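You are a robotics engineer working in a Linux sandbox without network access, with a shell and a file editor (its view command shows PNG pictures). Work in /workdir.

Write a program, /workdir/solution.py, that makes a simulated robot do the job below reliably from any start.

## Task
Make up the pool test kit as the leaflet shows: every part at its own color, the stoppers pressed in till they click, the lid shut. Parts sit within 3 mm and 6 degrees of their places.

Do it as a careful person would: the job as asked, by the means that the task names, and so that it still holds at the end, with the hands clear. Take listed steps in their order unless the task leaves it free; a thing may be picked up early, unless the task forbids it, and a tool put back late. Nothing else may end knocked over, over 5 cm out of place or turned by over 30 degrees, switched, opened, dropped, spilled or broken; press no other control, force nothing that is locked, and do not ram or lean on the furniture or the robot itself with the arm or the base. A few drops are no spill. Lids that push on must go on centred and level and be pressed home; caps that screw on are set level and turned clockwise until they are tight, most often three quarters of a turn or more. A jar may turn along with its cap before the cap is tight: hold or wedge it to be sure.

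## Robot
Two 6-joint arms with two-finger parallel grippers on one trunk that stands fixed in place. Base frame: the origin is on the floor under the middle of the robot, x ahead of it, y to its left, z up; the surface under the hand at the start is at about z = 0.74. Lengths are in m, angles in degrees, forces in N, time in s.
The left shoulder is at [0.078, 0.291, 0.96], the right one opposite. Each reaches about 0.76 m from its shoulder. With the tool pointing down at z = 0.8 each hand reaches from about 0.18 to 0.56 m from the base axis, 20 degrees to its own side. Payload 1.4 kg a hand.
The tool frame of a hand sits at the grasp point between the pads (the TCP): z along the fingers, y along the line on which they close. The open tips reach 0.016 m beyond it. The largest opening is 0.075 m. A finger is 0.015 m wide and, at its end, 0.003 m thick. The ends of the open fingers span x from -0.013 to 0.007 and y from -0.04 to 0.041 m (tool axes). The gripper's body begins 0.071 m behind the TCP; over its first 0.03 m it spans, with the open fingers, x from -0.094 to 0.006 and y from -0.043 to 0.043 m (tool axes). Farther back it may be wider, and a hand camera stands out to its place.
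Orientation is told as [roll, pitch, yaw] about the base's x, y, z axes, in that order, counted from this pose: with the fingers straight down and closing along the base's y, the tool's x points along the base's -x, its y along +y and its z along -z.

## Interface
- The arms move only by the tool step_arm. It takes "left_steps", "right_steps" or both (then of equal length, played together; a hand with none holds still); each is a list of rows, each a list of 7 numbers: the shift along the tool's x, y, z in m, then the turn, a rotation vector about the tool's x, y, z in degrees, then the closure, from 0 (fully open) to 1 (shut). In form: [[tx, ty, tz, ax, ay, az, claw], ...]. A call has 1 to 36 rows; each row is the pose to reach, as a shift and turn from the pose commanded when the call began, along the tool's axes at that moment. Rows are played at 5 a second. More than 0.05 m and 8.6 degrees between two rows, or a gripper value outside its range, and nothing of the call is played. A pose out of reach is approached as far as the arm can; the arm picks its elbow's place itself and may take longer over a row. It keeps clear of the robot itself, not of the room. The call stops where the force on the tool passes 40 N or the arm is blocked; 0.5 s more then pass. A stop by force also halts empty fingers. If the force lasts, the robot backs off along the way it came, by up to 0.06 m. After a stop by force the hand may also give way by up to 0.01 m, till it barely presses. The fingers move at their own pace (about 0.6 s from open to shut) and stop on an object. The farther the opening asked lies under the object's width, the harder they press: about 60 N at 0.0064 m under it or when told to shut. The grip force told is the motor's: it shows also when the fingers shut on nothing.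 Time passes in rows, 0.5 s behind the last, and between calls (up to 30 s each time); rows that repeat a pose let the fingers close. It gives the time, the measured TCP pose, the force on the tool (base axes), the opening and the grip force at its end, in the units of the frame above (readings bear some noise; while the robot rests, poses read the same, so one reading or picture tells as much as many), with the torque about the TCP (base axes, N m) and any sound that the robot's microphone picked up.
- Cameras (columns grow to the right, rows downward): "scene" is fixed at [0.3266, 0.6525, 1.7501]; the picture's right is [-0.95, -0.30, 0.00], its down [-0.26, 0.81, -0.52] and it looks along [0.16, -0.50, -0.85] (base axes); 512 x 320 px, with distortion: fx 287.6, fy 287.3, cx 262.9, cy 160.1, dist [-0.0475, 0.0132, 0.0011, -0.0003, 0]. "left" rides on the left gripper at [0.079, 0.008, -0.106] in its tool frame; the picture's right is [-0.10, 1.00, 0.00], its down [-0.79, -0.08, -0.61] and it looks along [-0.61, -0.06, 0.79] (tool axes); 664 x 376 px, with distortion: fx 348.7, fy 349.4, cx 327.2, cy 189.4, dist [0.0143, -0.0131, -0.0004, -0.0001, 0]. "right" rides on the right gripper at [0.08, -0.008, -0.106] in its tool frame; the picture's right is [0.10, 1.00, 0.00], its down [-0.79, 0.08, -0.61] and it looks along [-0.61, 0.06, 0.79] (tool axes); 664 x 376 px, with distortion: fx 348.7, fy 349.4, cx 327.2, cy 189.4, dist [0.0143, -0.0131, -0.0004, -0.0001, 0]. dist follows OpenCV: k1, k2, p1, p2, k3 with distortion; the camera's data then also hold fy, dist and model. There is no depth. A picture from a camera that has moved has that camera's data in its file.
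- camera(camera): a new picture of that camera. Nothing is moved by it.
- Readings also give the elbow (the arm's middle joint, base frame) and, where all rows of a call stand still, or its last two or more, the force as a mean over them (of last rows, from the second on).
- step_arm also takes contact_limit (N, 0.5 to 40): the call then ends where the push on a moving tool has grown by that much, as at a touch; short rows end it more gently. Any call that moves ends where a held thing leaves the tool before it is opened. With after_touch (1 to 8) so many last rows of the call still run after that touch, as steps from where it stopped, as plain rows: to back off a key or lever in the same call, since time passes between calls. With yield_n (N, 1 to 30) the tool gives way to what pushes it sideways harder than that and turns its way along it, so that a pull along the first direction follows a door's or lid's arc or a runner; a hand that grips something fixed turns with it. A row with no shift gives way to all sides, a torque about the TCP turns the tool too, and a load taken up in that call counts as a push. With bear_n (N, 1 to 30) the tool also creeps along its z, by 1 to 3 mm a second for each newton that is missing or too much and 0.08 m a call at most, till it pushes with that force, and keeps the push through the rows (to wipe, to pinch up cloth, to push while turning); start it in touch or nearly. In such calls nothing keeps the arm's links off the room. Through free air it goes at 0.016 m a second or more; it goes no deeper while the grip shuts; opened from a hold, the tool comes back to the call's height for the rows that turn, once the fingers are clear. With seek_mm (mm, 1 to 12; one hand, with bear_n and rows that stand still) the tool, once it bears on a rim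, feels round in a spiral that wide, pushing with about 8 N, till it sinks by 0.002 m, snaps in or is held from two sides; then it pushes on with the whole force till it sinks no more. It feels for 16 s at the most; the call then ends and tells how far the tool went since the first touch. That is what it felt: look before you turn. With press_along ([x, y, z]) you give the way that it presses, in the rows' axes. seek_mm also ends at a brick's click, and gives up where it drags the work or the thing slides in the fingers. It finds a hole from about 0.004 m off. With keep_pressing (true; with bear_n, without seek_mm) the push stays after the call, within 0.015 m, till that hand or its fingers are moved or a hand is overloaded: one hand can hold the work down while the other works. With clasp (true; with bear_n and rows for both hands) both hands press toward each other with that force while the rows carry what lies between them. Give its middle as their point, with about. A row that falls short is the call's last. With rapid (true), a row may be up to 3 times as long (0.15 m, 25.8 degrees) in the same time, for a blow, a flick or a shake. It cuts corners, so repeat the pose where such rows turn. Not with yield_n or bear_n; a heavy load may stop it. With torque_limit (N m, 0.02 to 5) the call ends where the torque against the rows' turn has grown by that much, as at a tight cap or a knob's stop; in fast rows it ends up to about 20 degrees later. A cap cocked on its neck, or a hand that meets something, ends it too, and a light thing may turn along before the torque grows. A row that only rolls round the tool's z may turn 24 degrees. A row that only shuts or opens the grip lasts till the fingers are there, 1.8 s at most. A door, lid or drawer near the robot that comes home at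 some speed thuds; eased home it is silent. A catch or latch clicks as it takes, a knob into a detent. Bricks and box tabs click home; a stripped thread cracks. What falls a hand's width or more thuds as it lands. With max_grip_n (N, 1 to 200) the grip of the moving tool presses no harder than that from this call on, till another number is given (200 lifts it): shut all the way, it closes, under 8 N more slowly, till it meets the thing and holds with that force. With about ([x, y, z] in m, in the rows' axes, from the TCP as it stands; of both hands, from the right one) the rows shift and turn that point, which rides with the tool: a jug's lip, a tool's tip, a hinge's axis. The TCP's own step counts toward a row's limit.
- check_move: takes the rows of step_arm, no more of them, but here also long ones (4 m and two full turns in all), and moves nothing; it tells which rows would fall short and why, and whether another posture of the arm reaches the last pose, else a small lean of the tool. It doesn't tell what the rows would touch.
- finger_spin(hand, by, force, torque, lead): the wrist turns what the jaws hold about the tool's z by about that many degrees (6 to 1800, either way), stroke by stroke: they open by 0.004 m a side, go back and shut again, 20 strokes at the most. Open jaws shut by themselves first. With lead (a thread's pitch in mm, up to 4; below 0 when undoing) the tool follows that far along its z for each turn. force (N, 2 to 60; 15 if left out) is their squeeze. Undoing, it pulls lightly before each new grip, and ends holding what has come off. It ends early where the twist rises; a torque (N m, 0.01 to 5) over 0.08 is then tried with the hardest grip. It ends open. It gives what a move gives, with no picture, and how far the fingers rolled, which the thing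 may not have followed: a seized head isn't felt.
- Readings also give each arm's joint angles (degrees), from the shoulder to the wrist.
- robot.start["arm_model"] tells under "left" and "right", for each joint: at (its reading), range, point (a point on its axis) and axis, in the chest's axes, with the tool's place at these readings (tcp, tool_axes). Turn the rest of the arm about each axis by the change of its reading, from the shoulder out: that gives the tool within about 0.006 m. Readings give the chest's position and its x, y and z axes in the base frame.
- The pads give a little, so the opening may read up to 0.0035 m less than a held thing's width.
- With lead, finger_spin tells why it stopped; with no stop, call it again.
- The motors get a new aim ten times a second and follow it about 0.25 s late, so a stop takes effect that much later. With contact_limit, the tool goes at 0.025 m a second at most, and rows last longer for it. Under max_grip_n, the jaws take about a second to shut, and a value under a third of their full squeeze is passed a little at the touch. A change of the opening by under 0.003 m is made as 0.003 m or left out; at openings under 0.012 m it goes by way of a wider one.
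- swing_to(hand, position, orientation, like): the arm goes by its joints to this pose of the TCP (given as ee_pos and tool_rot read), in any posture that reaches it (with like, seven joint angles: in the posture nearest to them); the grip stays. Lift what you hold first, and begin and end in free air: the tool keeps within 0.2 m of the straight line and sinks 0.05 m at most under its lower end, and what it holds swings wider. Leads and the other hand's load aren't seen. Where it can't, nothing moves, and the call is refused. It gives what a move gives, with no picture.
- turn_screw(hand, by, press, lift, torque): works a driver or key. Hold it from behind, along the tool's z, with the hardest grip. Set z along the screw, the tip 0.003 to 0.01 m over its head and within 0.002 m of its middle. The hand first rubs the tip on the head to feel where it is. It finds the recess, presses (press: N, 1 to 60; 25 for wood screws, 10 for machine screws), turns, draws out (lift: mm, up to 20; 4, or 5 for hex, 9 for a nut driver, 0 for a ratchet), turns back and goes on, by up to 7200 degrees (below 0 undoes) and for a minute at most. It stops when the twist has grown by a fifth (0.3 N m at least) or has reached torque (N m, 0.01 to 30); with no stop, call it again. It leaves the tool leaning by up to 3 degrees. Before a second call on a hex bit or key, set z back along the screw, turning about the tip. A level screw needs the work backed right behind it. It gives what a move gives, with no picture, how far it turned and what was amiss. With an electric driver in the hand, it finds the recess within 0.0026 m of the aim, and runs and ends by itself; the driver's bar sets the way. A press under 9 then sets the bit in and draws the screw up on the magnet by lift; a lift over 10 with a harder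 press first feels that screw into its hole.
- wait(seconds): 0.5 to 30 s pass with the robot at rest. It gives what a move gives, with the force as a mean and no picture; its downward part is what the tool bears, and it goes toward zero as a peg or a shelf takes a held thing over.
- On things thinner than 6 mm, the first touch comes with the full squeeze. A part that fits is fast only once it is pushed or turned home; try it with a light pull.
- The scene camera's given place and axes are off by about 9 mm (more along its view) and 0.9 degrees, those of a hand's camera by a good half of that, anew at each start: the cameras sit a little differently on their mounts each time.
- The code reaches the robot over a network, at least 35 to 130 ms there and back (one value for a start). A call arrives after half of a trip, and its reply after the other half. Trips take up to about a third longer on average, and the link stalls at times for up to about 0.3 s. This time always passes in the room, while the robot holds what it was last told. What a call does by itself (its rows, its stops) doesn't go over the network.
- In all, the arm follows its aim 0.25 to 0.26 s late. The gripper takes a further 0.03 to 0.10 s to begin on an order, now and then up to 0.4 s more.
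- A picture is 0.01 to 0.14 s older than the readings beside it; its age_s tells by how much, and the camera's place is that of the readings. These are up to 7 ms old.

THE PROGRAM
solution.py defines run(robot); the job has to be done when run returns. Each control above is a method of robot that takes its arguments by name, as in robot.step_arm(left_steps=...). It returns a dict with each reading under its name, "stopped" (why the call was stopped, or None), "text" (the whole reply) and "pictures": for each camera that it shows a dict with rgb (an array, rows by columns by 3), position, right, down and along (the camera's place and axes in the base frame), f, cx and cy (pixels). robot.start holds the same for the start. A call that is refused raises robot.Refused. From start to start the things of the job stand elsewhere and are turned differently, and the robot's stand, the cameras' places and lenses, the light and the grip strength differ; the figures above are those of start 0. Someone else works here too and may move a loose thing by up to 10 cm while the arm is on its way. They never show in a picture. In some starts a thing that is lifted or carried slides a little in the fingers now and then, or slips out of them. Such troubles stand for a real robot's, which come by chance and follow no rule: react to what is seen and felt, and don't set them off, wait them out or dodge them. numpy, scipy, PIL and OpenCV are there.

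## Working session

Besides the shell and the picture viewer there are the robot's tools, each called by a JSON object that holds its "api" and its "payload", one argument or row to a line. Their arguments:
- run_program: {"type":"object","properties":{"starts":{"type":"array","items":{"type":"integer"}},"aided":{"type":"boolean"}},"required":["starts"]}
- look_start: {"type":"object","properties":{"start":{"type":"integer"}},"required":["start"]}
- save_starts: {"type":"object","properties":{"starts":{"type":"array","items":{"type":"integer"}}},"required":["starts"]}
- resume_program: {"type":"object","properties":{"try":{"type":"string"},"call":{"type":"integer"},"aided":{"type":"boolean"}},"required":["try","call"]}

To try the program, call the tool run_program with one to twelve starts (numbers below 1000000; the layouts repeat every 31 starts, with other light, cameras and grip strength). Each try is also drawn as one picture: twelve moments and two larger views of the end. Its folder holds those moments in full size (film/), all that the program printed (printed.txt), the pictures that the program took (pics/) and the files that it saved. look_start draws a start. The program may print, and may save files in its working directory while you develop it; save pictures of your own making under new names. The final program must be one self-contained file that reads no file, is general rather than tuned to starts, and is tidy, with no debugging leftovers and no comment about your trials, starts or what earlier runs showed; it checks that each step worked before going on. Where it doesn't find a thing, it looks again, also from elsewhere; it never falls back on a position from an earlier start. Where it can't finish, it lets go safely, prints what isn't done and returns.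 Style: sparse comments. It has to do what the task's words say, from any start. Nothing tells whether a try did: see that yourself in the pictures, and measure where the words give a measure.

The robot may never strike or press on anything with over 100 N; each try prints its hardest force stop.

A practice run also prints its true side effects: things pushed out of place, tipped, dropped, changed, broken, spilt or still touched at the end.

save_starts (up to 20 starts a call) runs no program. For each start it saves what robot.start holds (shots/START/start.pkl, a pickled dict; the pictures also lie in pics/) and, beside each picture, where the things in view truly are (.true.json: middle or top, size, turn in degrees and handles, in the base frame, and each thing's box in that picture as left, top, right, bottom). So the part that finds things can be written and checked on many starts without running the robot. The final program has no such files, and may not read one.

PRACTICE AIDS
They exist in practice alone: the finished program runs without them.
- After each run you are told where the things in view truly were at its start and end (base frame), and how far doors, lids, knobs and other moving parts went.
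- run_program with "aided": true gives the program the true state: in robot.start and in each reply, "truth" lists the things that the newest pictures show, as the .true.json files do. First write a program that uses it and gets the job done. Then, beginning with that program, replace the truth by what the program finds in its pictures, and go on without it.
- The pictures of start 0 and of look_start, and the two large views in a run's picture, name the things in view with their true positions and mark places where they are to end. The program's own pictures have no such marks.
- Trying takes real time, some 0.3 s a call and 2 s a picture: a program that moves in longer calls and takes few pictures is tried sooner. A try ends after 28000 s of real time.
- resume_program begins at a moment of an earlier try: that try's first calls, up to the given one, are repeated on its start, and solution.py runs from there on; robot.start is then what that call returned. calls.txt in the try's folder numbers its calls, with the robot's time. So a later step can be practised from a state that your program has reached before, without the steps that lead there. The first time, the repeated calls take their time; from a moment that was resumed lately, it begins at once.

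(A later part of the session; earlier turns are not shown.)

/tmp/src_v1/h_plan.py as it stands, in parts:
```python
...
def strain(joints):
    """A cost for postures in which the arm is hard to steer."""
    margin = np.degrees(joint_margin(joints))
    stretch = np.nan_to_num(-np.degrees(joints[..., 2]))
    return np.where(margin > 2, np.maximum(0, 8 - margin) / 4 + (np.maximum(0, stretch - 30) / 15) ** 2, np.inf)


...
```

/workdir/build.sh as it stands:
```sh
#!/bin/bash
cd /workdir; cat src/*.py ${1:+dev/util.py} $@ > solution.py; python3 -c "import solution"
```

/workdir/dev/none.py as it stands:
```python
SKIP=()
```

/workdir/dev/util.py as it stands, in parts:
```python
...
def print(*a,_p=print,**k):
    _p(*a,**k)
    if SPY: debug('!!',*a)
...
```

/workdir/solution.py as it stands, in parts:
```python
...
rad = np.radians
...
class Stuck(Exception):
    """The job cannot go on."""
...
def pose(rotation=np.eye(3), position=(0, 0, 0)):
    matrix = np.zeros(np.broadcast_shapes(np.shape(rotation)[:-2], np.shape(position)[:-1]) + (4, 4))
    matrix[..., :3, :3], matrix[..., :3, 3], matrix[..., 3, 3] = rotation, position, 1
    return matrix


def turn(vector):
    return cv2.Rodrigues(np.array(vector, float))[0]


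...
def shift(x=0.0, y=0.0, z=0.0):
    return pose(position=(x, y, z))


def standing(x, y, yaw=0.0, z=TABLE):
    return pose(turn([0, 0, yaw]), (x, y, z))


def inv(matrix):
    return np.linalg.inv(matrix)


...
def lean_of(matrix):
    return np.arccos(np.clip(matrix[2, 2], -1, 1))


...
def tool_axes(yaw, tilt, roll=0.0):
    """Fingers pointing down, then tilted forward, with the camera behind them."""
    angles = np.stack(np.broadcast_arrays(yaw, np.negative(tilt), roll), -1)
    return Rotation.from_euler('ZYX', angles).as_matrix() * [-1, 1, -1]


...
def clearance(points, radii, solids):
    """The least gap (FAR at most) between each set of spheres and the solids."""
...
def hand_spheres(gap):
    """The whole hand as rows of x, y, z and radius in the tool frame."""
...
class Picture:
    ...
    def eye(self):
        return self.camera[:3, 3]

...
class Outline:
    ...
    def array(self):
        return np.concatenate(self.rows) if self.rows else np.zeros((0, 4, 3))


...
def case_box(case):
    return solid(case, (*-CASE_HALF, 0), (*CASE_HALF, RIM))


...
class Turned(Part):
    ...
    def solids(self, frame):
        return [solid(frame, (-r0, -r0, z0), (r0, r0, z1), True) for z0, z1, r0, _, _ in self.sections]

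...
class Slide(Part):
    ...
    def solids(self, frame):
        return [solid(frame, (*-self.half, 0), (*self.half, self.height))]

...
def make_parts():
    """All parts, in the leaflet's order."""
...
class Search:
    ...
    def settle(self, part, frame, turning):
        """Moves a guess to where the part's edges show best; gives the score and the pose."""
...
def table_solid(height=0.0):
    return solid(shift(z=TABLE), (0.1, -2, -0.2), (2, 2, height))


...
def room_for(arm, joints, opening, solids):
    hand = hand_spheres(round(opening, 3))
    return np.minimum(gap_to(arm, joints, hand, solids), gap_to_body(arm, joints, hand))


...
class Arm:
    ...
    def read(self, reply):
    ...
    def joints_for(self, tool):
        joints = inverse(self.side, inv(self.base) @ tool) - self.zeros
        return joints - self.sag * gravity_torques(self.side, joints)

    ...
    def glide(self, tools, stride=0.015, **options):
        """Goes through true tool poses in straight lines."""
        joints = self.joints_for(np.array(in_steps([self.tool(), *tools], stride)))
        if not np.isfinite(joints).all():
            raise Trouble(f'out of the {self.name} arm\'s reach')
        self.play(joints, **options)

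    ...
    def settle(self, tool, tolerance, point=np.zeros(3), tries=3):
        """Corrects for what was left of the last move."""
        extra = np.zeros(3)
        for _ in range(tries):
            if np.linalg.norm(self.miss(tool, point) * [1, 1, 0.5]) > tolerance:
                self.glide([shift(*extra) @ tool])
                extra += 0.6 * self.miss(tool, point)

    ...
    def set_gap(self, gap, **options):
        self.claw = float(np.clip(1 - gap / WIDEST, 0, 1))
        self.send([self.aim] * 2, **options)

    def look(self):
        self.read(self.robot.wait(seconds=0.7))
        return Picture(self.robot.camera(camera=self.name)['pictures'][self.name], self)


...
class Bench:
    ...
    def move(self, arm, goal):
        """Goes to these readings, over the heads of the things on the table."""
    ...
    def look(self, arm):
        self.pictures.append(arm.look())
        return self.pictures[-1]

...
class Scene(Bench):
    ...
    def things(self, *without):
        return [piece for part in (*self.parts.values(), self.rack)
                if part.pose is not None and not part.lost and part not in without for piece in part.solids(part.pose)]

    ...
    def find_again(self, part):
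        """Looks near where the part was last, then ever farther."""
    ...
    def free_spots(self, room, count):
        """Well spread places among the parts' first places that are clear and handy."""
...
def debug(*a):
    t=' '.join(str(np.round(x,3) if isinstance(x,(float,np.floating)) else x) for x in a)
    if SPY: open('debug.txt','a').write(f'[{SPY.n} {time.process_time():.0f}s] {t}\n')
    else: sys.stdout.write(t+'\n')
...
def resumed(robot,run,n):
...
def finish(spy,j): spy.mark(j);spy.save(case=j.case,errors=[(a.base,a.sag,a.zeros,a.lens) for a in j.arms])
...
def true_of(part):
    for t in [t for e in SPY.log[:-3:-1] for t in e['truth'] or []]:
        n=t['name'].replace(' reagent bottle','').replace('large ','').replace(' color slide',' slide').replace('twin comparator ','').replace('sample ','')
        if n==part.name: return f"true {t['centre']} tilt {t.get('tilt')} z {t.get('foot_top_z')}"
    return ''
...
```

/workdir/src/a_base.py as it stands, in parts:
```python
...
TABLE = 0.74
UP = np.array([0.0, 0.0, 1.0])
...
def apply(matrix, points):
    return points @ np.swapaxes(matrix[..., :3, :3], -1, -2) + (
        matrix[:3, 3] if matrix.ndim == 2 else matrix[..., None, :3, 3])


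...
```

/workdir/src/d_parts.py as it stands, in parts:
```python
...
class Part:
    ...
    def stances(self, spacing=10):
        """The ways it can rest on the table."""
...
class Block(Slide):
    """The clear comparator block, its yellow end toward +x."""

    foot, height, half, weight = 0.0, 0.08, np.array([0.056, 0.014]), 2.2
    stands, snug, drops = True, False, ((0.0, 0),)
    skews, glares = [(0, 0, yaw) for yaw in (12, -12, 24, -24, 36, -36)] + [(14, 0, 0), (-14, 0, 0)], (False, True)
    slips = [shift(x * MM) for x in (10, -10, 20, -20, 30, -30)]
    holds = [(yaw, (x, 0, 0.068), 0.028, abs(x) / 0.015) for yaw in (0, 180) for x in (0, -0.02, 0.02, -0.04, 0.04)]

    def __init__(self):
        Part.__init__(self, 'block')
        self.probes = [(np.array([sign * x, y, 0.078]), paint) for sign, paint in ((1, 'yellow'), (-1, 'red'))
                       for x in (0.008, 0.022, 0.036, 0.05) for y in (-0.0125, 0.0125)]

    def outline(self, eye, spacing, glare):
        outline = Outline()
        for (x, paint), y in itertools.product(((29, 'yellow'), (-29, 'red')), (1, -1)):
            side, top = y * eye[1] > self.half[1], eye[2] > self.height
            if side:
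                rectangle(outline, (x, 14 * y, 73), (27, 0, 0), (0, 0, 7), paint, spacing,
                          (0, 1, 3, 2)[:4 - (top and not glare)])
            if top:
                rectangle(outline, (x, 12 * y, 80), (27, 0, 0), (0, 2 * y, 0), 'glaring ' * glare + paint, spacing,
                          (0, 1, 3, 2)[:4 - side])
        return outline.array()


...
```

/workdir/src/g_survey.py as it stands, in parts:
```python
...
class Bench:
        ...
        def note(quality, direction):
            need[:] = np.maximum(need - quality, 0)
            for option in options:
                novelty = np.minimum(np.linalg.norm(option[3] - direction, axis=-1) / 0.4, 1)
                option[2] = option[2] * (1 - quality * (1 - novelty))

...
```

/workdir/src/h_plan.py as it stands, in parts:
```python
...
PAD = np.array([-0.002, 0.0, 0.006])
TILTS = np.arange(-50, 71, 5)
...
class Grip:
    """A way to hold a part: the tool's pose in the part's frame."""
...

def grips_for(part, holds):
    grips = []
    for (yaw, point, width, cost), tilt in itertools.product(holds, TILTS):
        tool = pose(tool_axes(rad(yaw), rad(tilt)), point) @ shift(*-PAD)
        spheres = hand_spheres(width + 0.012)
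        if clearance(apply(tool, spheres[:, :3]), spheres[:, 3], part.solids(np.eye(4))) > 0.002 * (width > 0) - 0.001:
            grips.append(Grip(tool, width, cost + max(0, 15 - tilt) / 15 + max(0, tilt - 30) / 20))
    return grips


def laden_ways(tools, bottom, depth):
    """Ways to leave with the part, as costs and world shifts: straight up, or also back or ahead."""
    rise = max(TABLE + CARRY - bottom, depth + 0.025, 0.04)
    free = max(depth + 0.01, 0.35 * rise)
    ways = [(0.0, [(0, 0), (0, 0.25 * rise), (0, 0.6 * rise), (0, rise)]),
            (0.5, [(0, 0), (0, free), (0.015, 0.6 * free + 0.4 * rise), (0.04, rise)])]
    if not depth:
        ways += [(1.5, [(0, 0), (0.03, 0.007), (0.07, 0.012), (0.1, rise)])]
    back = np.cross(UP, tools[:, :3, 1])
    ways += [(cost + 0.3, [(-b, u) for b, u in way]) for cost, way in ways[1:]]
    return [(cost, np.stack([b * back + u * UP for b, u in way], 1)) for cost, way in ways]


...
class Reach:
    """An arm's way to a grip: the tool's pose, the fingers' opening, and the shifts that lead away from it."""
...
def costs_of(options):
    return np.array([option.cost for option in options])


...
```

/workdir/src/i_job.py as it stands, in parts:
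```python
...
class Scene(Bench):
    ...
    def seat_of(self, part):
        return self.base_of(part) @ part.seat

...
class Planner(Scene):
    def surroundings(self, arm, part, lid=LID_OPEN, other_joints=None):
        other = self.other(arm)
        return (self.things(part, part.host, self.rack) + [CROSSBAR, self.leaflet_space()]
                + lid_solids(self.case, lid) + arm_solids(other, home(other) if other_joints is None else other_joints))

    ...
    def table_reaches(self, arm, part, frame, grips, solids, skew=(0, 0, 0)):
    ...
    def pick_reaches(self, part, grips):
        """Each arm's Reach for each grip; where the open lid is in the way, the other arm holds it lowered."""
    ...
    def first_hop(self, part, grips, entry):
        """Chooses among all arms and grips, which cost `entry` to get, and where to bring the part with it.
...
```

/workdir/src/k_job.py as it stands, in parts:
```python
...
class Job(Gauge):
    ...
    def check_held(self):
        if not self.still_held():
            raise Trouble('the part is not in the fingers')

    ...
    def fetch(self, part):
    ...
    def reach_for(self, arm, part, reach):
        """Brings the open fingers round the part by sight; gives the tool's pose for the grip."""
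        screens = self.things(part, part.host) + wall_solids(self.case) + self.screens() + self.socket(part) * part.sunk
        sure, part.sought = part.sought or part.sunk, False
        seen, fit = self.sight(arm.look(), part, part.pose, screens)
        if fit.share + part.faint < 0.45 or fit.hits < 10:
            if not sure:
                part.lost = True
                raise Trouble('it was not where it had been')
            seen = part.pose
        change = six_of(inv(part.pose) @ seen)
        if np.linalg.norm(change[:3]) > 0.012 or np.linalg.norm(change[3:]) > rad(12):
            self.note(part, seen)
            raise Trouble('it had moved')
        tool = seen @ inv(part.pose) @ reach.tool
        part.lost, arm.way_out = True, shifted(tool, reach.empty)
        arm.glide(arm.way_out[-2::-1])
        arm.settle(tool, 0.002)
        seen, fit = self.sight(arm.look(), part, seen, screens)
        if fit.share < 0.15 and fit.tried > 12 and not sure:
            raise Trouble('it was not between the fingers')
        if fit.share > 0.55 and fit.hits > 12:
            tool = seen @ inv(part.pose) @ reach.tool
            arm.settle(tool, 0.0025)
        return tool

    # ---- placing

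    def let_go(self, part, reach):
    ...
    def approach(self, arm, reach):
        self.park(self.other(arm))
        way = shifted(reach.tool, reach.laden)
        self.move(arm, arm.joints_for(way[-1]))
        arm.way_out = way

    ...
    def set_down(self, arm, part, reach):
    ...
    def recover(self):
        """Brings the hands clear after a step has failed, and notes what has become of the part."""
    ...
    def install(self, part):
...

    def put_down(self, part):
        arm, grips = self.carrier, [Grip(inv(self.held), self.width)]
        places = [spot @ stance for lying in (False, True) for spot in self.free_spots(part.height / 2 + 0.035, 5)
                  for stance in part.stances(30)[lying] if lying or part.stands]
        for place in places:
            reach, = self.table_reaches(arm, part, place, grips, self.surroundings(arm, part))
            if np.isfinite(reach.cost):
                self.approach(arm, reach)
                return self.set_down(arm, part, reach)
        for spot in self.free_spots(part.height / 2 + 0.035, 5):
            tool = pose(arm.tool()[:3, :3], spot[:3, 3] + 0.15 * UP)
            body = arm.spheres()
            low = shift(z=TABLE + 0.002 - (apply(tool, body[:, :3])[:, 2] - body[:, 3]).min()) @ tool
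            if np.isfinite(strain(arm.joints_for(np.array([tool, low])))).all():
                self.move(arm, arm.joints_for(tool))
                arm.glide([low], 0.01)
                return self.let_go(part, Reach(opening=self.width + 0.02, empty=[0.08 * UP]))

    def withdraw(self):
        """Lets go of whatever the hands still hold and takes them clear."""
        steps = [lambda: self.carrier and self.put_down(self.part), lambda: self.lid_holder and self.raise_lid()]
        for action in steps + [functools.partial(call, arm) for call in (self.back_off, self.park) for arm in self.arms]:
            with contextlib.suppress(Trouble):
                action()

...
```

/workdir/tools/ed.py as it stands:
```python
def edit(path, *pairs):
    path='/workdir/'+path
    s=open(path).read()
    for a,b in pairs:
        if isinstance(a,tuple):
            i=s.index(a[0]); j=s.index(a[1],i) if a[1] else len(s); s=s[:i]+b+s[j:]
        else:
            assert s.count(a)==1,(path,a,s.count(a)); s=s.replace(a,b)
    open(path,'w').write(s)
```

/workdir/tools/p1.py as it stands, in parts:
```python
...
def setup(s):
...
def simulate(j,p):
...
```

View /workdir/v/m.png

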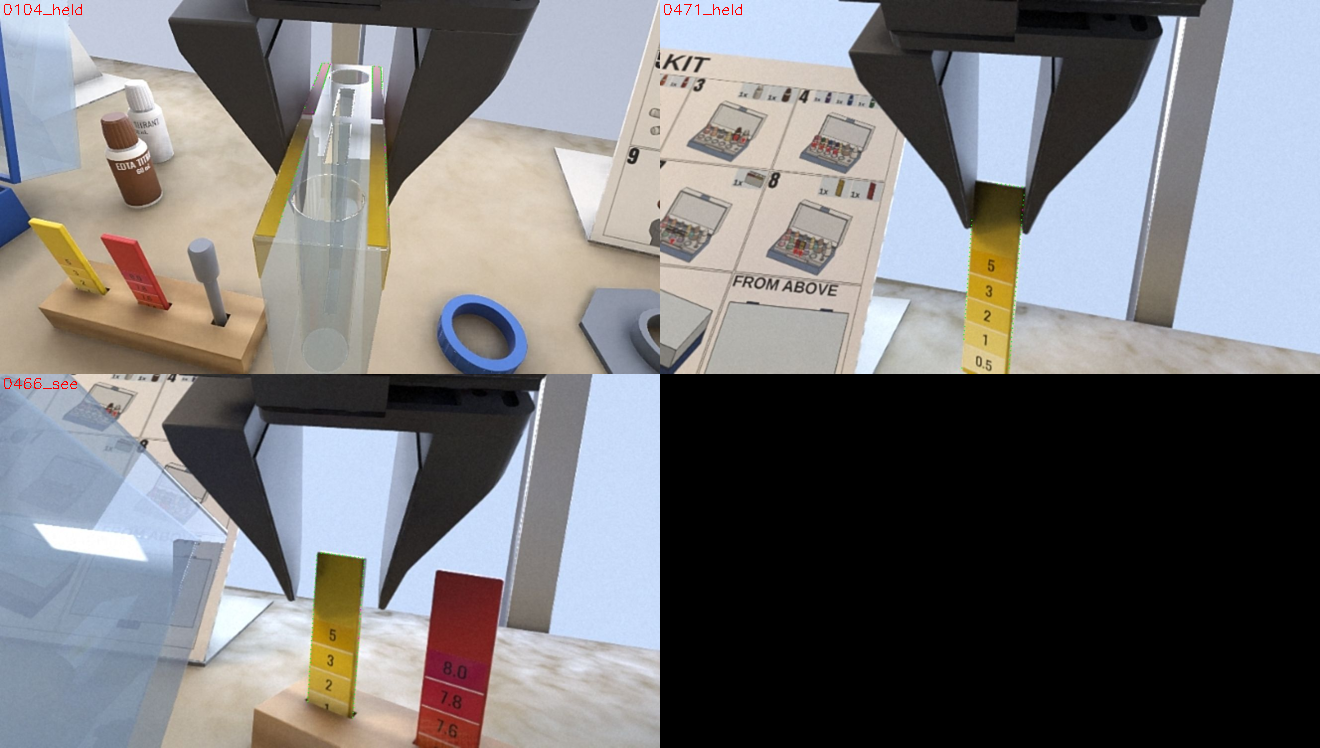

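```bash
cd /workdir && cat > tools/e.py <<'EOF'
from ed import edit
edit('src/d_parts.py',("    holds = [(yaw, (x, 0, 0.068), 0.028, abs(x) / 0.015) for yaw in (0, 180) for x in (0, -0.02, 0.02, -0.04, 0.04)]",
"""    holds = [(yaw, (x, 0, z), 0.028, abs(x) / 0.015 + cost) for yaw in (0, 180) for z, cost in ((0.05, 0), (0.068, 3))
             for x in (0, -0.02, 0.02, -0.04, 0.04)]"""))
EOF
cd tools && python e.py && cd .. && ./build.sh dev/none.py && cat tools/p1.py; cat tools/p3.py | head -60
```

```text
from replay import *
S.debug=lambda*a:None
LY=pickle.load(open('../v/layouts.pkl','rb'))
st=pickle.load(open('../shots/0/start.pkl','rb'))
def setup(s):
    case,T=LY[s];j=Job(types.SimpleNamespace(start=st));j.case=case
    for a in j.arms: a.joints=home(a)
    j.note(j.rack,T['red slide'])
    for n,p in j.parts.items():
        if n in T and p not in j.rack.members: j.note(p,T[n])
    for p in j.parts.values():
        if p.pose is None: p.pose=case;p.skip=True
    j.mark_work_area();return j
def simulate(j,p):
    o='';tot=0
    for hop in range(5):
        G=j.grips[p];opt=j.pick_reaches(p,G)
        try: k,put,seat=j.first_hop(p,G,costs_of(opt))
        except Trouble: return o+f'NONE({costs_of(opt).min():.1f})',99
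        g=G[k%len(G)];c=opt[k].cost+g.cost+put.cost;tot+=c+4*(hop>0)
        o+=f"[{'lr'[k//len(G)]} {opt[k].cost:.1f}+{g.cost:.1f}+{put.cost:.1f} t{np.degrees(np.arctan2(g.tool[2,0]*-1,-g.tool[2,2])):.0f} w{g.width*1e3:.0f}{' LID'*opt[k].lid_lowered}{' SKEW'*bool(opt[k].opening>.07)}{f' drop{put.drop*1e3:.0f}'*(put.drop>.007)}]"
        j.rack.members.pop(p,None)
        if seat: return o,tot
        p.pose=put.tool@inv(g.tool)
    return o,99
if __name__=='__main__':
  for s in map(int,sys.argv[1:] or LY):
    j=setup(s);t=time.time();o=f'{s}: '
    for n,p in j.parts.items():
        if not hasattr(p,'skip'):
            d,tot=simulate(j,p)
            if tot>5: o+=f'{n} {d}; '
        j.rack.members.pop(p,None);p.placed=True;j.note(p,j.seat_of(p))
    o+='lid '+str([110-5*(len(j.way_for_lid(a,LID_ANGLES)[0])-1) for a in j.arms])
    print(o,round(time.time()-t),'s',flush=True)
import sys
sys.path.insert(0,'/workdir/snap');import solution
from p1 import *
def synth(seed):
    r=np.random.default_rng(seed);keys=list(LY)
    for _ in range(1000):
        s=keys[r.integers(len(keys))];case,T=LY[s]
        new=standing(r.uniform(.33,.52),r.uniform(-.09,.12),rad(r.normal(0,2)))
        N={n:new@inv(case)@f for n,f in T.items()}
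        N['block']=N['block']@standing(0,0,r.uniform(0,6.28),0)
        P=np.array([f[:3,3] for f in N.values()])
        others=np.array([f[:3,3] for n,f in N.items() if n!='block'])
        box=Block().solids(N['block'])
        if P[:,0].min()>.18 and P[:,0].max()<.79 and abs(P[:,1]).max()<.55 and clearance(others[:,None]+[0,0,.01],.015,box).min()>.025 and clearance(apply(N['block'],np.array([[[.056,0,.02]],[[-.056,0,.02]]])),.014,[case_box(new)]).min()>.02: break
    LY['x']=(new,N);j=setup('x');del LY['x'];return j,s
if __name__=='__main__':
  for seed in range(int(sys.argv[1]),int(sys.argv[2])):
    j,s=synth(seed);t=time.time();o=f'{seed} (from {s}, case {j.case[:2,3].round(2)}): '
    for n,p in j.parts.items():
        if not hasattr(p,'skip'):
            at=p.pose[:2,3].round(2);d,tot=simulate(j,p)
            if tot>12: o+=f'{n} {at} {d}; '
        j.rack.members.pop(p,None);p.placed=True;j.note(p,j.seat_of(p))
    o+='lid '+str([110-5*(len(j.way_for_lid(a,LID_ANGLES)[0])-1) for a in j.arms])
    print(o,round(time.time()-t),'s',flush=True)
```

```bash
cd /workdir/tools && cat > p4.py <<'EOF'
from p1 import *
for s in map(int,sys.argv[1:]):
    j=setup(s);t=time.time()
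    for n,p in j.parts.items():
        if n=='block':
            G=j.grips[p];opt=j.pick_reaches(p,G);k,put,seat=j.first_hop(p,G,costs_of(opt));g=G[k%len(G)]
            t=time.time()-t
            print(s,len(G),apply(g.tool,PAD).round(3),simulate(j,p)[0],round(t),'s',flush=True);break
        j.rack.members.pop(p,None);p.placed=True;j.note(p,j.seat_of(p))
EOF
(python p4.py 0 1 2 3 4 5 6 7 8 9 > ../v/a.txt & python p4.py 10 11 12 13 14 15 16 17 18 19 > ../v/b.txt; wait); cat ../v/a.txt ../v/b.txt
```

```text
0 460 [0.04 0.   0.05] [r 4.2+3.9+2.1 t55 w28 SKEW] 24 s
1 460 [0.   0.   0.05] [r 6.4+0.2+0.0 t35 w28 SKEW][l 0.4+0.0+0.4 t20 w28] 32 s
2 460 [0.   0.   0.05] [r 1.5+0.3+1.3 t10 w28] 0 s
3 460 [0.04 0.   0.07] [r 3.9+5.7+0.2 t15 w28] 26 s
4 460 [-0.02  0.    0.05] [l 0.4+2.3+0.6 t50 w28] 0 s
5 460 [0.   0.   0.05] [r 0.4+0.0+0.4 t15 w28] 1 s
6 460 [-0.02  0.    0.05] [r 4.2+2.8+0.0 t60 w28 SKEW][l 0.3+0.0+0.4 t15 w28] 25 s
7 460 [0.   0.   0.05] [r 0.2+0.0+0.4 t15 w28] 1 s
8 460 [0.   0.   0.05] [r 0.3+0.2+0.6 t35 w28] 0 s
9 460 [0.   0.   0.05] [r 0.1+0.0+0.1 t30 w28][l 0.4+0.0+0.3 t15 w28] 30 s
10 460 [0.   0.   0.05] [r 0.2+0.0+0.4 t15 w28] 1 sTraceback (most recent call last):
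  File "/workdir/tools/p4.py", line 3, in <module>
    j=setup(s);t=time.time()
  File "/workdir/tools/p1.py", line 6, in setup
    case,T=LY[s];j=Job(types.SimpleNamespace(start=st));j.case=case
           ~~^^^
KeyError: 11
```

```bash
cd /workdir/tools && sed -i 's/for s in map(int,sys.argv\[1:\]):/for s in [s for s in map(int,sys.argv[1:]) if s in LY]:/' p4.py; (python p4.py 12 13 14 15 > ../v/a.txt & python p4.py 16 17 18 19 > ../v/b.txt; wait); cat ../v/a.txt ../v/b.txt
```

```text
13 460 [-0.04  0.    0.05] [l 9.0+2.7+0.4 t30 w28] 3 s
14 460 [-0.02  0.    0.07] [r 12.6+6.1+0.7 t65 w28 LID SKEW][l 0.2+0.0+0.4 t15 w28] 18 s
15 460 [0.   0.   0.05] [r 0.1+0.8+0.6 t45 w28] 0 s
16 460 [0.   0.   0.05] [r 0.1+1.0+0.0 t50 w28][l 0.4+0.0+0.4 t15 w28] 22 s
17 460 [0.02 0.   0.05] [r 14.7+2.1+0.1 t45 w28 LID SKEW][l 0.3+0.0+0.4 t25 w28] 44 s
18 460 [-0.04  0.    0.05] [r 0.2+4.2+1.3 t60 w28][l 0.3+0.0+0.4 t15 w28] 36 s
19 460 [-0.02  0.    0.07] [l 12.2+5.8+0.5 t60 w28 SKEW] 10 s
```

```bash
cd /workdir && cat > tools/e.py <<'EOF'
from ed import edit
edit('src/h_plan.py',(("def grips_for(part, holds):","def laden_ways"),'''def grips_for(part, holds):
    """All grips at these holds; the much tilted ones also in a shallow form, for a part that lies on the table."""
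    grips = []
    for (yaw, point, width, cost), tilt in itertools.product(holds, TILTS):
        tool = pose(tool_axes(rad(yaw), rad(tilt)), point) @ shift(*-PAD)
        spheres, cost = hand_spheres(width + 0.012), cost + max(0, 15 - tilt) / 15 + max(0, tilt - 30) / 20
        if clearance(apply(tool, spheres[:, :3]), spheres[:, 3], part.solids(np.eye(4))) > 0.002 * (width > 0) - 0.001:
            grips.append(Grip(tool, width, cost))
            down = np.sign(tilt) * np.array([np.cos(rad(yaw)), np.sin(rad(yaw)), 0])
            beyond = (apply(tool, spheres[:, :3]) @ down + spheres[:, 3]).max() - part.half[1] + 0.0015
            if abs(tilt) >= 45 and (part.round or abs(yaw) == 90) and 0.001 < beyond < 0.015:
                grips.append(Grip(shift(*-beyond * down) @ tool, width, cost + 3))
    return grips


'''))
edit('src/k_job.py',("""            arm.settle(tool, 0.0025)
        return tool
""","""            arm.settle(tool, 0.0025)
        if lean_of(seen) > 1 and part.half[1] < 0.008:
            arm.glide([shift(z=-0.004) @ tool], touching=True)
        return tool
"""))
EOF
cd tools && cat ed.py && python e.py && cd .. && cat > dev/x16.py <<'EOF'
RUN,MARK=open('/workdir/dev/which.txt').read().split()[:2]
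NAMES=[n.replace('_',' ') for n in open('/workdir/dev/which.txt').read().split()[2:]]
def topple(j,part,rng):
    j.part=part
    for _ in range(4):
        try:
            if part.lost: j.find_again(part)
            j.fetch(part);j.check_held();break
        except Trouble as t: print(t);j.recover();part.lost=True
    arm=j.carrier;spots=j.free_spots(.085,6)
    for _ in range(300):
        spot=spots[rng.integers(len(spots))];a=rng.uniform(0,6.28)
        lean=rad(50 if 'stopper' in part.name else 30)
        f=spot@shift(z=.004+part.half[0]*np.sin(lean))@pose(turn([lean*np.cos(a),lean*np.sin(a),0]))@standing(0,0,rng.uniform(0,6.28),0)
        tool=f@inv(j.held);q=arm.joints_for(np.array([tool,shift(z=.11)@tool]))
        if abs(tool[2,1])<.2 and strain(q).max()<1 and room_for(arm,q,.06,j.things(part)+[table_solid(),case_box(j.case)]).min()>.003: break
    else: raise Stuck('no topple')
    j.move(arm,q[1]);arm.glide([tool]);arm.set_gap(.06)
    j.carrier,arm.load,arm.weight=None,np.zeros((0,4)),0.
    arm.glide([shift(z=.1)@tool]);part.pose,part.lost=spot,True
    arm.look();debug('TOPPLED',part.name,true_of(part))
def run(robot):
    spy,j=resumed(robot,RUN,int(MARK));rng=np.random.default_rng(int(time.time()))
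    try:
        for name in NAMES:
            part=j.parts[name.lstrip('+')]
            try:
                if name[0]!='+': topple(j,part,rng)
                j.install(part);debug('INSTALLED',name,true_of(part))
            except (Stuck,Trouble) as e: print('FAILED',name,e);j.withdraw()
    finally: j.withdraw();finish(spy,j)
EOF
echo "035_start2 116 yellow black white brown stirrer tube teal_stopper" > dev/which.txt; ./build.sh dev/x16.py; python -c "
import solution as S
for n,p in S.make_parts().items(): print(n,len(S.grips_for(p,p.holds)),end='; ')"
```

```text
def edit(path, *pairs):
    path='/workdir/'+path
    s=open(path).read()
    for a,b in pairs:
        if isinstance(a,tuple):
            i=s.index(a[0]); j=s.index(a[1],i) if a[1] else len(s); s=s[:i]+b+s[j:]
        else:
            assert s.count(a)==1,(path,a,s.count(a)); s=s.replace(a,b)
    open(path,'w').write(s)
yellow 54; black 54; orange 54; red 54; white 52; brown 52; purple 54; blue 54; green 54; pink 54; stirrer 32; tube 28; teal stopper 54; block 460; yellow slide 312; red slide 312; yellow stopper 58; red stopper 58; 
```

{"api": "resume_program", "payload": {
  "try": "035_start2",
  "call": 116,
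  "aided": true
}}

```text
start 2: the program crashed; ended at 274 s after 11 calls; force stops 0; side effects: tk yellow is still touched; picture: runs/048_start2/film.png
truly, at the start (base frame, m): green reagent bottle middle [0.469, 0.387, 0.782], turned 90.0 degrees; red reagent bottle middle [0.315, 0.079, 0.782], turned -32.0 degrees; purple reagent bottle middle [0.51, 0.266, 0.782], turned 38.0 degrees; yellow reagent bottle middle [0.312, 0.33, 0.782], turned 14.0 degrees; black reagent bottle middle [0.277, 0.241, 0.782], turned 136.0 degrees; blue reagent bottle middle [0.43, 0.297, 0.782], turned 158.0 degrees; pink reagent bottle middle [0.42, 0.433, 0.782], turned 64.0 degrees; orange reagent bottle middle [0.345, 0.49, 0.782], turned -31.0 degrees; large brown reagent bottle middle [0.574, -0.364, 0.788], turned 78.0 degrees; large white reagent bottle middle [0.54, -0.261, 0.788], turned 29.0 degrees; twin comparator block middle [0.425, -0.22, 0.78], turned 78.0 degrees; red color slide middle [0.609, -0.093, 0.79], turned -110.0 degrees; yellow color slide middle [0.625, -0.046, 0.79], turned -110.0 degrees; sample tube middle [0.344, -0.281, 0.778], turned -63.0 degrees; stirrer middle [0.594, -0.14, 0.792], turned -110.0 degrees; red stopper middle [0.407, -0.327, 0.751], turned 132.0 degrees
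truly, at the end (base frame, m): green reagent bottle middle [0.469, 0.387, 0.782], turned 90.0 degrees; red reagent bottle middle [0.315, 0.079, 0.782], turned -32.0 degrees; purple reagent bottle middle [0.51, 0.266, 0.782], turned 38.0 degrees; yellow reagent bottle middle [0.27, 0.387, 1.015], turned 29.0 degrees; black reagent bottle middle [0.277, 0.241, 0.782], turned 136.0 degrees; blue reagent bottle middle [0.43, 0.297, 0.782], turned 158.0 degrees; pink reagent bottle middle [0.42, 0.433, 0.782], turned 64.0 degrees; orange reagent bottle middle [0.345, 0.49, 0.782], turned -31.0 degrees; large brown reagent bottle middle [0.574, -0.364, 0.788], turned 78.0 degrees; large white reagent bottle middle [0.54, -0.261, 0.788], turned 29.0 degrees; twin comparator block middle [0.425, -0.22, 0.78], turned 78.0 degrees; red color slide middle [0.609, -0.093, 0.79], turned -110.0 degrees; yellow color slide middle [0.625, -0.046, 0.79], turned -110.0 degrees; sample tube middle [0.344, -0.281, 0.778], turned -63.0 degrees; stirrer middle [0.594, -0.14, 0.792], turned -110.0 degrees; red stopper middle [0.407, -0.327, 0.751], turned 132.0 degrees
Traceback (most recent call last):
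  File "solution.py", line 2612, in run
    if name[0]!='+': topple(j,part,rng)
                     ~~~~~~^^^^^^^^^^^^
  File "solution.py", line 2596, in topple
    spot=spots[rng.integers(len(spots))];a=rng.uniform(0,6.28)
               ~~~~~~~~~~~~^^^^^^^^^^^^
  File "numpy/random/_generator.pyx", line 677, in numpy.random._generator.Generator.integers
  File "numpy/random/_bounded_integers.pyx", line 1334, in numpy.random._bounded_integers._rand_int64
ValueError: high <= 0
```

```bash
cd /workdir && grep -E "TOPPLED|INSTALLED|!!|tilt.*lid|plan|closer|candid" runs/048_start2/debug.txt | cut -c1-170
```

```text
[116 4s]  plan 0.273 entry 0.012 own 0.0 station 0 1
[116 4s] yellow left tilt 15.0 0.026 lid False open 0.05
```

```bash
cd /workdir && cat > tools/e.py <<'EOF'
from ed import edit
edit('src/k_job.py',(("    def put_down(self, part):","    def withdraw"),'''    def put_down(self, part):
        """Stands or lays the held part on a free spot, or else lowers it onto one as it is."""
        arm, grips = self.carrier, [Grip(inv(self.held), self.width)]
        spots = [spot for room in (part.height / 2 + 0.035, 0.05, 0.03) for spot in self.free_spots(room, 5)]
        for lying, spot in itertools.product((False, True)[not part.stands:], spots):
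            for stance in part.stances(30)[lying]:
                reach, = self.table_reaches(arm, part, spot @ stance, grips, self.surroundings(arm, part))
                if np.isfinite(reach.cost):
                    with contextlib.suppress(Trouble):
                        self.approach(arm, reach)
                        return self.set_down(arm, part, reach)
        body = arm.spheres()
        for spot in spots:
            tool = pose(arm.tool()[:3, :3], spot[:3, 3] + 0.2 * UP)
            low = shift(z=TABLE + 0.002 - (apply(tool, body[:, :3])[:, 2] - body[:, 3]).min()) @ tool
            if np.isfinite(strain(arm.joints_for(np.array([tool, low])))).all():
                self.move(arm, arm.joints_for(tool))
                arm.glide([low], 0.01)
                return self.let_go(part, Reach(opening=self.width + 0.02, empty=[0.08 * UP]))

'''))
edit('dev/x16.py',("spots=j.free_spots(.085,6)","spots=j.free_spots(.07,6)+[standing(*part.pose[:2,3])]*(3*part.stands)"),
("        if abs(tool[2,1])<.2 and","        body=np.array([spot[:3,3]+[d*np.sin(a),-d*np.cos(a),.012] for d in np.linspace(0,part.height+.01,6)])\n        if clearance(body[None],.012,j.things(part)+[case_box(j.case)])[0]>.02 and abs(body[:,1]).max()<.45 and body[:,0].min()>.22 and abs(tool[2,1])<.2 and"),("range(300)","range(2000)"))
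EOF
cd tools && python e.py && cd .. && ./build.sh dev/x16.py
```

```text
(no output)
```

{"api": "resume_program", "payload": {
  "try": "035_start2",
  "call": 116,
  "aided": true
}}

```text
start 2: the program ran to its end; ended at 2059 s after 960 calls; force stops 0; side effects: none; picture: runs/049_start2/film.png
truly, at the start (base frame, m): green reagent bottle middle [0.469, 0.387, 0.782], turned 90.0 degrees; red reagent bottle middle [0.315, 0.079, 0.782], turned -32.0 degrees; purple reagent bottle middle [0.51, 0.266, 0.782], turned 38.0 degrees; yellow reagent bottle middle [0.312, 0.33, 0.782], turned 14.0 degrees; black reagent bottle middle [0.277, 0.241, 0.782], turned 136.0 degrees; blue reagent bottle middle [0.43, 0.297, 0.782], turned 158.0 degrees; pink reagent bottle middle [0.42, 0.433, 0.782], turned 64.0 degrees; orange reagent bottle middle [0.345, 0.49, 0.782], turned -31.0 degrees; large brown reagent bottle middle [0.574, -0.364, 0.788], turned 78.0 degrees; large white reagent bottle middle [0.54, -0.261, 0.788], turned 29.0 degrees; twin comparator block middle [0.425, -0.22, 0.78], turned 78.0 degrees; red color slide middle [0.609, -0.093, 0.79], turned -110.0 degrees; yellow color slide middle [0.625, -0.046, 0.79], turned -110.0 degrees; sample tube middle [0.344, -0.281, 0.778], turned -63.0 degrees; stirrer middle [0.594, -0.14, 0.792], turned -110.0 degrees; red stopper middle [0.407, -0.327, 0.751], turned 132.0 degrees
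truly, at the end (base frame, m): green reagent bottle middle [0.469, 0.387, 0.782], turned 90.0 degrees; red reagent bottle middle [0.315, 0.079, 0.782], turned -32.0 degrees; purple reagent bottle middle [0.51, 0.266, 0.782], turned 38.0 degrees; yellow reagent bottle middle [0.314, 0.289, 0.752], turned 30.0 degrees; pink reagent bottle middle [0.42, 0.433, 0.782], turned 64.0 degrees; orange reagent bottle middle [0.345, 0.49, 0.782], turned -31.0 degrees; large brown reagent bottle middle [0.494, 0.011, 0.792], turned 123.0 degrees; large white reagent bottle middle [0.506, -0.217, 0.758], turned 35.0 degrees; twin comparator block middle [0.425, -0.22, 0.78], turned 78.0 degrees; red color slide middle [0.608, -0.094, 0.79], turned -110.0 degrees; yellow color slide middle [0.625, -0.046, 0.79], turned -110.0 degrees; sample tube middle [0.443, 0.012, 0.782], turned 134.0 degrees; stirrer middle [0.4, 0.347, 0.746], turned -161.0 degrees; red stopper middle [0.407, -0.327, 0.751], turned 132.0 degrees; yellow stopper middle [0.334, -0.205, 0.751], turned -149.0 degrees; teal stopper middle [0.306, 0.151, 0.753], turned -133.0 degrees
truly, parts that move: test kit lid turns from 0 (shut) to 110 (open) degrees: 110 at the start, 110 to 110 on the way, 110 at the end
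yellow: no grip brings it to its place.
yellow: no grip brings it to its place.
yellow: no grip brings it to its place.
yellow: no grip brings it to its place.
yellow: no grip brings it to its place.
yellow: no grip brings it to its place.
FAILED yellow the yellow could not be put in its place
white: no grip brings it to its place.
white: no grip brings it to its place.
white: no grip brings it to its place.
white: no grip brings it to its place.
white: no grip brings it to its place.
white: no grip brings it to its place.
FAILED white the white could not be put in its place
stirrer: no grip brings it to its place.
stirrer: no grip brings it to its place.
stirrer: no grip brings it to its place.
stirrer: no grip brings it to its place.
stirrer: no grip brings it to its place.
stirrer: no grip brings it to its place.
FAILED stirrer the stirrer could not be put in its place
teal stopper: it did not go in.
teal stopper: it did not go in.
teal stopper: it did not go in.
teal stopper: out of the right arm's reach.
teal stopper: it was not where it had been.
teal stopper: it did not go in.
FAILED teal stopper the teal stopper could not be put in its place
```

```bash
cd /workdir && grep -E "TOPPLED|INSTALLED|!!|tilt.*lid|plan|closer|candid" runs/049_start2/debug.txt | cut -c1-170
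```

```text
[116 3s]  plan 0.273 entry 0.012 own 0.0 station 0 1
[116 3s] yellow left tilt 15.0 0.026 lid False open 0.05
[134 3s] TOPPLED yellow true [0.341, 0.302, 0.753] tilt 90 z [0.737, 0.769]
[150 6s]  candidates yellow ['0.81 0.304,0.339 2', '0.40 0.318,0.327 0', '0.32 0.326,0.319 0']
[150 6s]  plan inf entry inf own 4.333 station 0 1
[150 6s] !! yellow: no grip brings it to its place.
[166 9s]  candidates yellow ['0.92 0.305,0.339 2', '0.27 0.384,0.267 2', '0.26 0.332,0.316 0']
[166 9s]  plan inf entry inf own 4.333 station 0 1
[166 9s] !! yellow: no grip brings it to its place.
[182 13s]  candidates yellow ['0.86 0.304,0.339 2', '0.22 0.331,0.312 0', '0.17 0.347,0.302 0']
[182 14s]  plan inf entry inf own 4.333 station 0 1
[182 14s] !! yellow: no grip brings it to its place.
[199 17s]  candidates yellow ['0.84 0.304,0.340 2', '0.33 0.323,0.321 0', '0.26 0.314,0.330 0']
[199 17s]  plan inf entry inf own 4.333 station 0 1
[199 17s] !! yellow: no grip brings it to its place.
[212 19s]  candidates yellow ['0.25 0.325,0.320 0', '0.18 0.276,0.357 2', '0.16 0.379,0.262 2']
[218 20s]  closer ['0.21 0.359,0.291 0']
[237 25s]  candidates yellow ['0.85 0.304,0.339 2', '0.28 0.321,0.324 0', '0.21 0.334,0.311 0']
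[237 25s]  plan inf entry inf own 4.333 station 0 1
[237 25s] !! yellow: no grip brings it to its place.
[254 28s]  candidates yellow ['0.77 0.305,0.340 2', '0.21 0.320,0.322 0', '0.09 0.357,0.288 0']
[254 28s]  plan inf entry inf own 4.333 station 0 1
[254 28s] !! yellow: no grip brings it to its place.
[254 28s] !! FAILED yellow the yellow could not be put in its place
[255 30s]  plan 0.32 entry 0.181 own 0.0 station 0 1
[255 30s] black left tilt 15.0 0.026 lid False open 0.05
[271 30s] TOPPLED black true [0.386, 0.275, 0.753] tilt 90 z [0.739, 0.767]
[287 33s]  candidates black ['0.67 0.402,0.325 2', '0.42 0.332,0.538 0', '0.35 0.363,0.263 0']
[300 36s]  closer ['0.47 0.394,0.310 0', '0.37 0.361,0.562 2']
[300 52s]  plan 15.546 entry 7.054 own 4.0 station 7 8
[300 52s] black left tilt 45.0 0.026 lid False open 0.05
[316 62s]  plan 4.496 entry 0.0 own 0.0 station 6 8
[324 64s]  plan 0.16 entry 0.021 own 0.0 station 0 1
[324 64s] black left tilt 15.0 0.026 lid False open 0.05
[335 65s]  plan 2.532 entry 0.0 own 0.0 station 0 1
[349 66s] INSTALLED black true [0.5, 0.102, 0.786] tilt 0 z [0.744, 0.829]
[349 67s]  plan 0.355 entry 0.016 own 0.0 station 0 1
[349 67s] white right tilt 20.0 0.036 lid False open 0.06
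[364 69s] TOPPLED white true [0.506, -0.217, 0.758] tilt 90 z [0.732, 0.783]
[379 74s]  candidates white ['0.33 0.469,-0.152 2', '0.33 0.498,-0.162 2', '0.31 0.448,-0.137 0']
[385 76s]  closer ['0.86 0.549,-0.238 2']
[385 76s]  plan inf entry inf own 4.333 station 0 1
[385 76s] !! white: no grip brings it to its place.
[400 80s]  candidates white ['0.53 0.556,-0.250 2', '0.38 0.562,-0.259 2', '0.32 0.467,-0.143 2']
[412 83s]  closer ['0.41 0.561,-0.259 2', '0.87 0.549,-0.239 2']
[412 83s]  plan inf entry inf own 4.333 station 0 1
[412 83s] !! white: no grip brings it to its place.
[429 88s]  candidates white ['0.80 0.548,-0.238 2', '0.45 0.562,-0.253 2', '0.39 0.464,-0.149 2']
[429 88s]  plan inf entry inf own 4.333 station 0 1
[429 88s] !! white: no grip brings it to its place.
[446 92s]  candidates white ['0.55 0.550,-0.239 2', '0.41 0.557,-0.253 2', '0.32 0.349,-0.278 2']
[452 94s]  closer ['0.86 0.548,-0.238 2']
[452 94s]  plan inf entry inf own 4.333 station 0 1
[452 94s] !! white: no grip brings it to its place.
[467 100s]  candidates white ['0.47 0.561,-0.256 2', '0.45 0.495,-0.165 2', '0.35 0.262,-0.294 2']
[473 101s]  closer ['0.84 0.549,-0.239 2']
[473 102s]  plan inf entry inf own 4.333 station 0 1
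[473 102s] !! white: no grip brings it to its place.
[488 108s]  candidates white ['0.86 0.548,-0.238 2', '0.52 0.558,-0.253 2', '0.29 0.344,-0.250 0']
[488 108s]  plan inf entry inf own 4.333 station 0 1
[488 108s] !! white: no grip brings it to its place.
[488 108s] !! FAILED white the white could not be put in its place
[489 109s]  plan 0.037 entry 0.022 own 0.0 station 0 1
[489 109s] brown right tilt 30.0 0.036 lid False open 0.06
[504 110s] TOPPLED brown true [0.521, -0.405, 0.757] tilt 91 z [0.732, 0.782]
[519 113s]  candidates brown ['0.73 0.589,-0.375 2', '0.19 0.486,-0.404 2', '0.13 0.590,-0.400 2']
[519 113s]  plan 6.325 entry 2.023 own 3.667 station 0 1
[519 113s] brown right tilt 40.0 0.036 lid False open 0.06
[529 114s]  plan 0.633 entry 0.0 own 0.0 station 0 1
[550 115s] INSTALLED brown true [0.493, 0.01, 0.792] tilt 0 z [0.744, 0.84]
[550 116s]  plan 0.361 entry 0.091 own 0.25 station 0 1
[550 116s] stirrer right tilt 35.0 0.014 lid False open 0.038
[567 117s] TOPPLED stirrer true [0.594, -0.14, 0.792] tilt 0 z [0.746, 0.838]
[587 121s]  candidates stirrer ['0.84 0.379,0.399 2', '0.60 0.131,0.498 0', '0.59 0.140,0.483 0']
[587 121s]  plan inf entry inf own 4.333 station 0 1
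[587 121s] !! stirrer: no grip brings it to its place.
[604 127s]  candidates stirrer ['0.83 0.379,0.400 2', '0.52 0.374,0.417 2', '0.51 0.407,0.311 2']
[604 127s]  plan inf entry inf own 4.333 station 0 1
[604 127s] !! stirrer: no grip brings it to its place.
[621 133s]  candidates stirrer ['0.85 0.379,0.400 2', '0.64 0.375,0.413 2', '0.53 0.191,0.269 0']
[621 133s]  plan inf entry inf own 4.333 station 0 1
[621 133s] !! stirrer: no grip brings it to its place.
[638 140s]  candidates stirrer ['0.71 0.379,0.399 2', '0.70 0.376,0.409 2', '0.45 0.415,0.307 2']
[638 140s]  plan inf entry inf own 4.333 station 0 1
[638 140s] !! stirrer: no grip brings it to its place.
[654 147s]  candidates stirrer ['0.78 0.379,0.402 2', '0.54 0.415,0.308 2', '0.45 0.371,0.424 2']
[654 147s]  plan inf entry inf own 4.333 station 0 1
[654 147s] !! stirrer: no grip brings it to its place.
[669 153s]  candidates stirrer ['0.80 0.379,0.399 2', '0.66 0.376,0.411 2', '0.57 0.241,0.544 2']
[669 153s]  plan inf entry inf own 4.333 station 0 1
[669 153s] !! stirrer: no grip brings it to its place.
[669 153s] !! FAILED stirrer the stirrer could not be put in its place
[670 154s]  plan 0.025 entry 0.023 own 0.0 station 0 1
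[670 154s] tube right tilt 25.0 0.025 lid False open 0.049
[684 155s] TOPPLED tube true [0.344, -0.281, 0.778] tilt 0 z [0.74, 0.816]
[699 159s]  candidates tube ['0.82 0.351,-0.269 2', '0.53 0.260,-0.195 2', '0.21 0.299,-0.234 0']
[699 160s]  plan 8.119 entry 6.615 own 1.5 station 0 1
[699 160s] tube right tilt 60.0 0.025 lid False open 0.049
[710 160s]  plan 0.003 entry 0.0 own 0.0 station 0 1
[724 160s] INSTALLED tube true [0.444, 0.013, 0.782] tilt 0 z [0.744, 0.82]
[724 162s]  plan 1.378 entry 0.029 own 0.8 station 0 1
[724 162s] teal stopper right tilt 15.0 0.026 lid False open 0.05
[738 162s] TOPPLED teal stopper true [0.465, -0.349, 0.753] tilt 90 z [0.737, 0.769]
[750 165s]  candidates teal stopper ['0.54 0.485,-0.323 2', '0.47 0.484,-0.335 0']
[762 166s]  closer ['0.49 0.484,-0.334 0', '0.68 0.484,-0.335 0']
[762 169s]  plan 1.392 entry 0.042 own 0.8 station 0 1
[762 169s] teal stopper right tilt 15.0 0.026 lid False open 0.05
[772 169s]  plan 0.142 entry 0.0 own 0.0 station 0 1
[821 174s] !! teal stopper: it did not go in.
[825 174s]  plan 1.053 entry 0.0 own 0.0 station 0 1
[875 178s] !! teal stopper: it did not go in.
[879 179s]  plan 1.056 entry 0.0 own 0.0 station 0 1
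[929 184s] !! teal stopper: it did not go in.
[933 184s]  plan 1.298 entry 0.0 own 0.0 station 0 1
[964 188s] !! teal stopper: out of the right arm's reach.
[968 203s]  plan 5.502 entry 0.0 own 0.0 station 4 8
[977 208s]  plan 1.492 entry 0.077 own 0.8 station 0 1
[977 208s] teal stopper left tilt 20.0 0.026 lid False open 0.05
[981 209s] !! teal stopper: it was not where it had been.
[994 211s]  candidates teal stopper ['0.55 0.344,-0.131 0', '0.42 0.356,-0.132 2']
[1002 212s]  closer ['0.83 0.346,-0.129 0']
[1002 217s]  plan 1.481 entry 0.067 own 0.8 station 0 1
[1002 217s] teal stopper left tilt 20.0 0.026 lid False open 0.05
[1015 217s]  plan 1.643 entry 0.0 own 0.0 station 0 1
[1064 220s] !! teal stopper: it did not go in.
[1066 220s] !! FAILED teal stopper the teal stopper could not be put in its place
```

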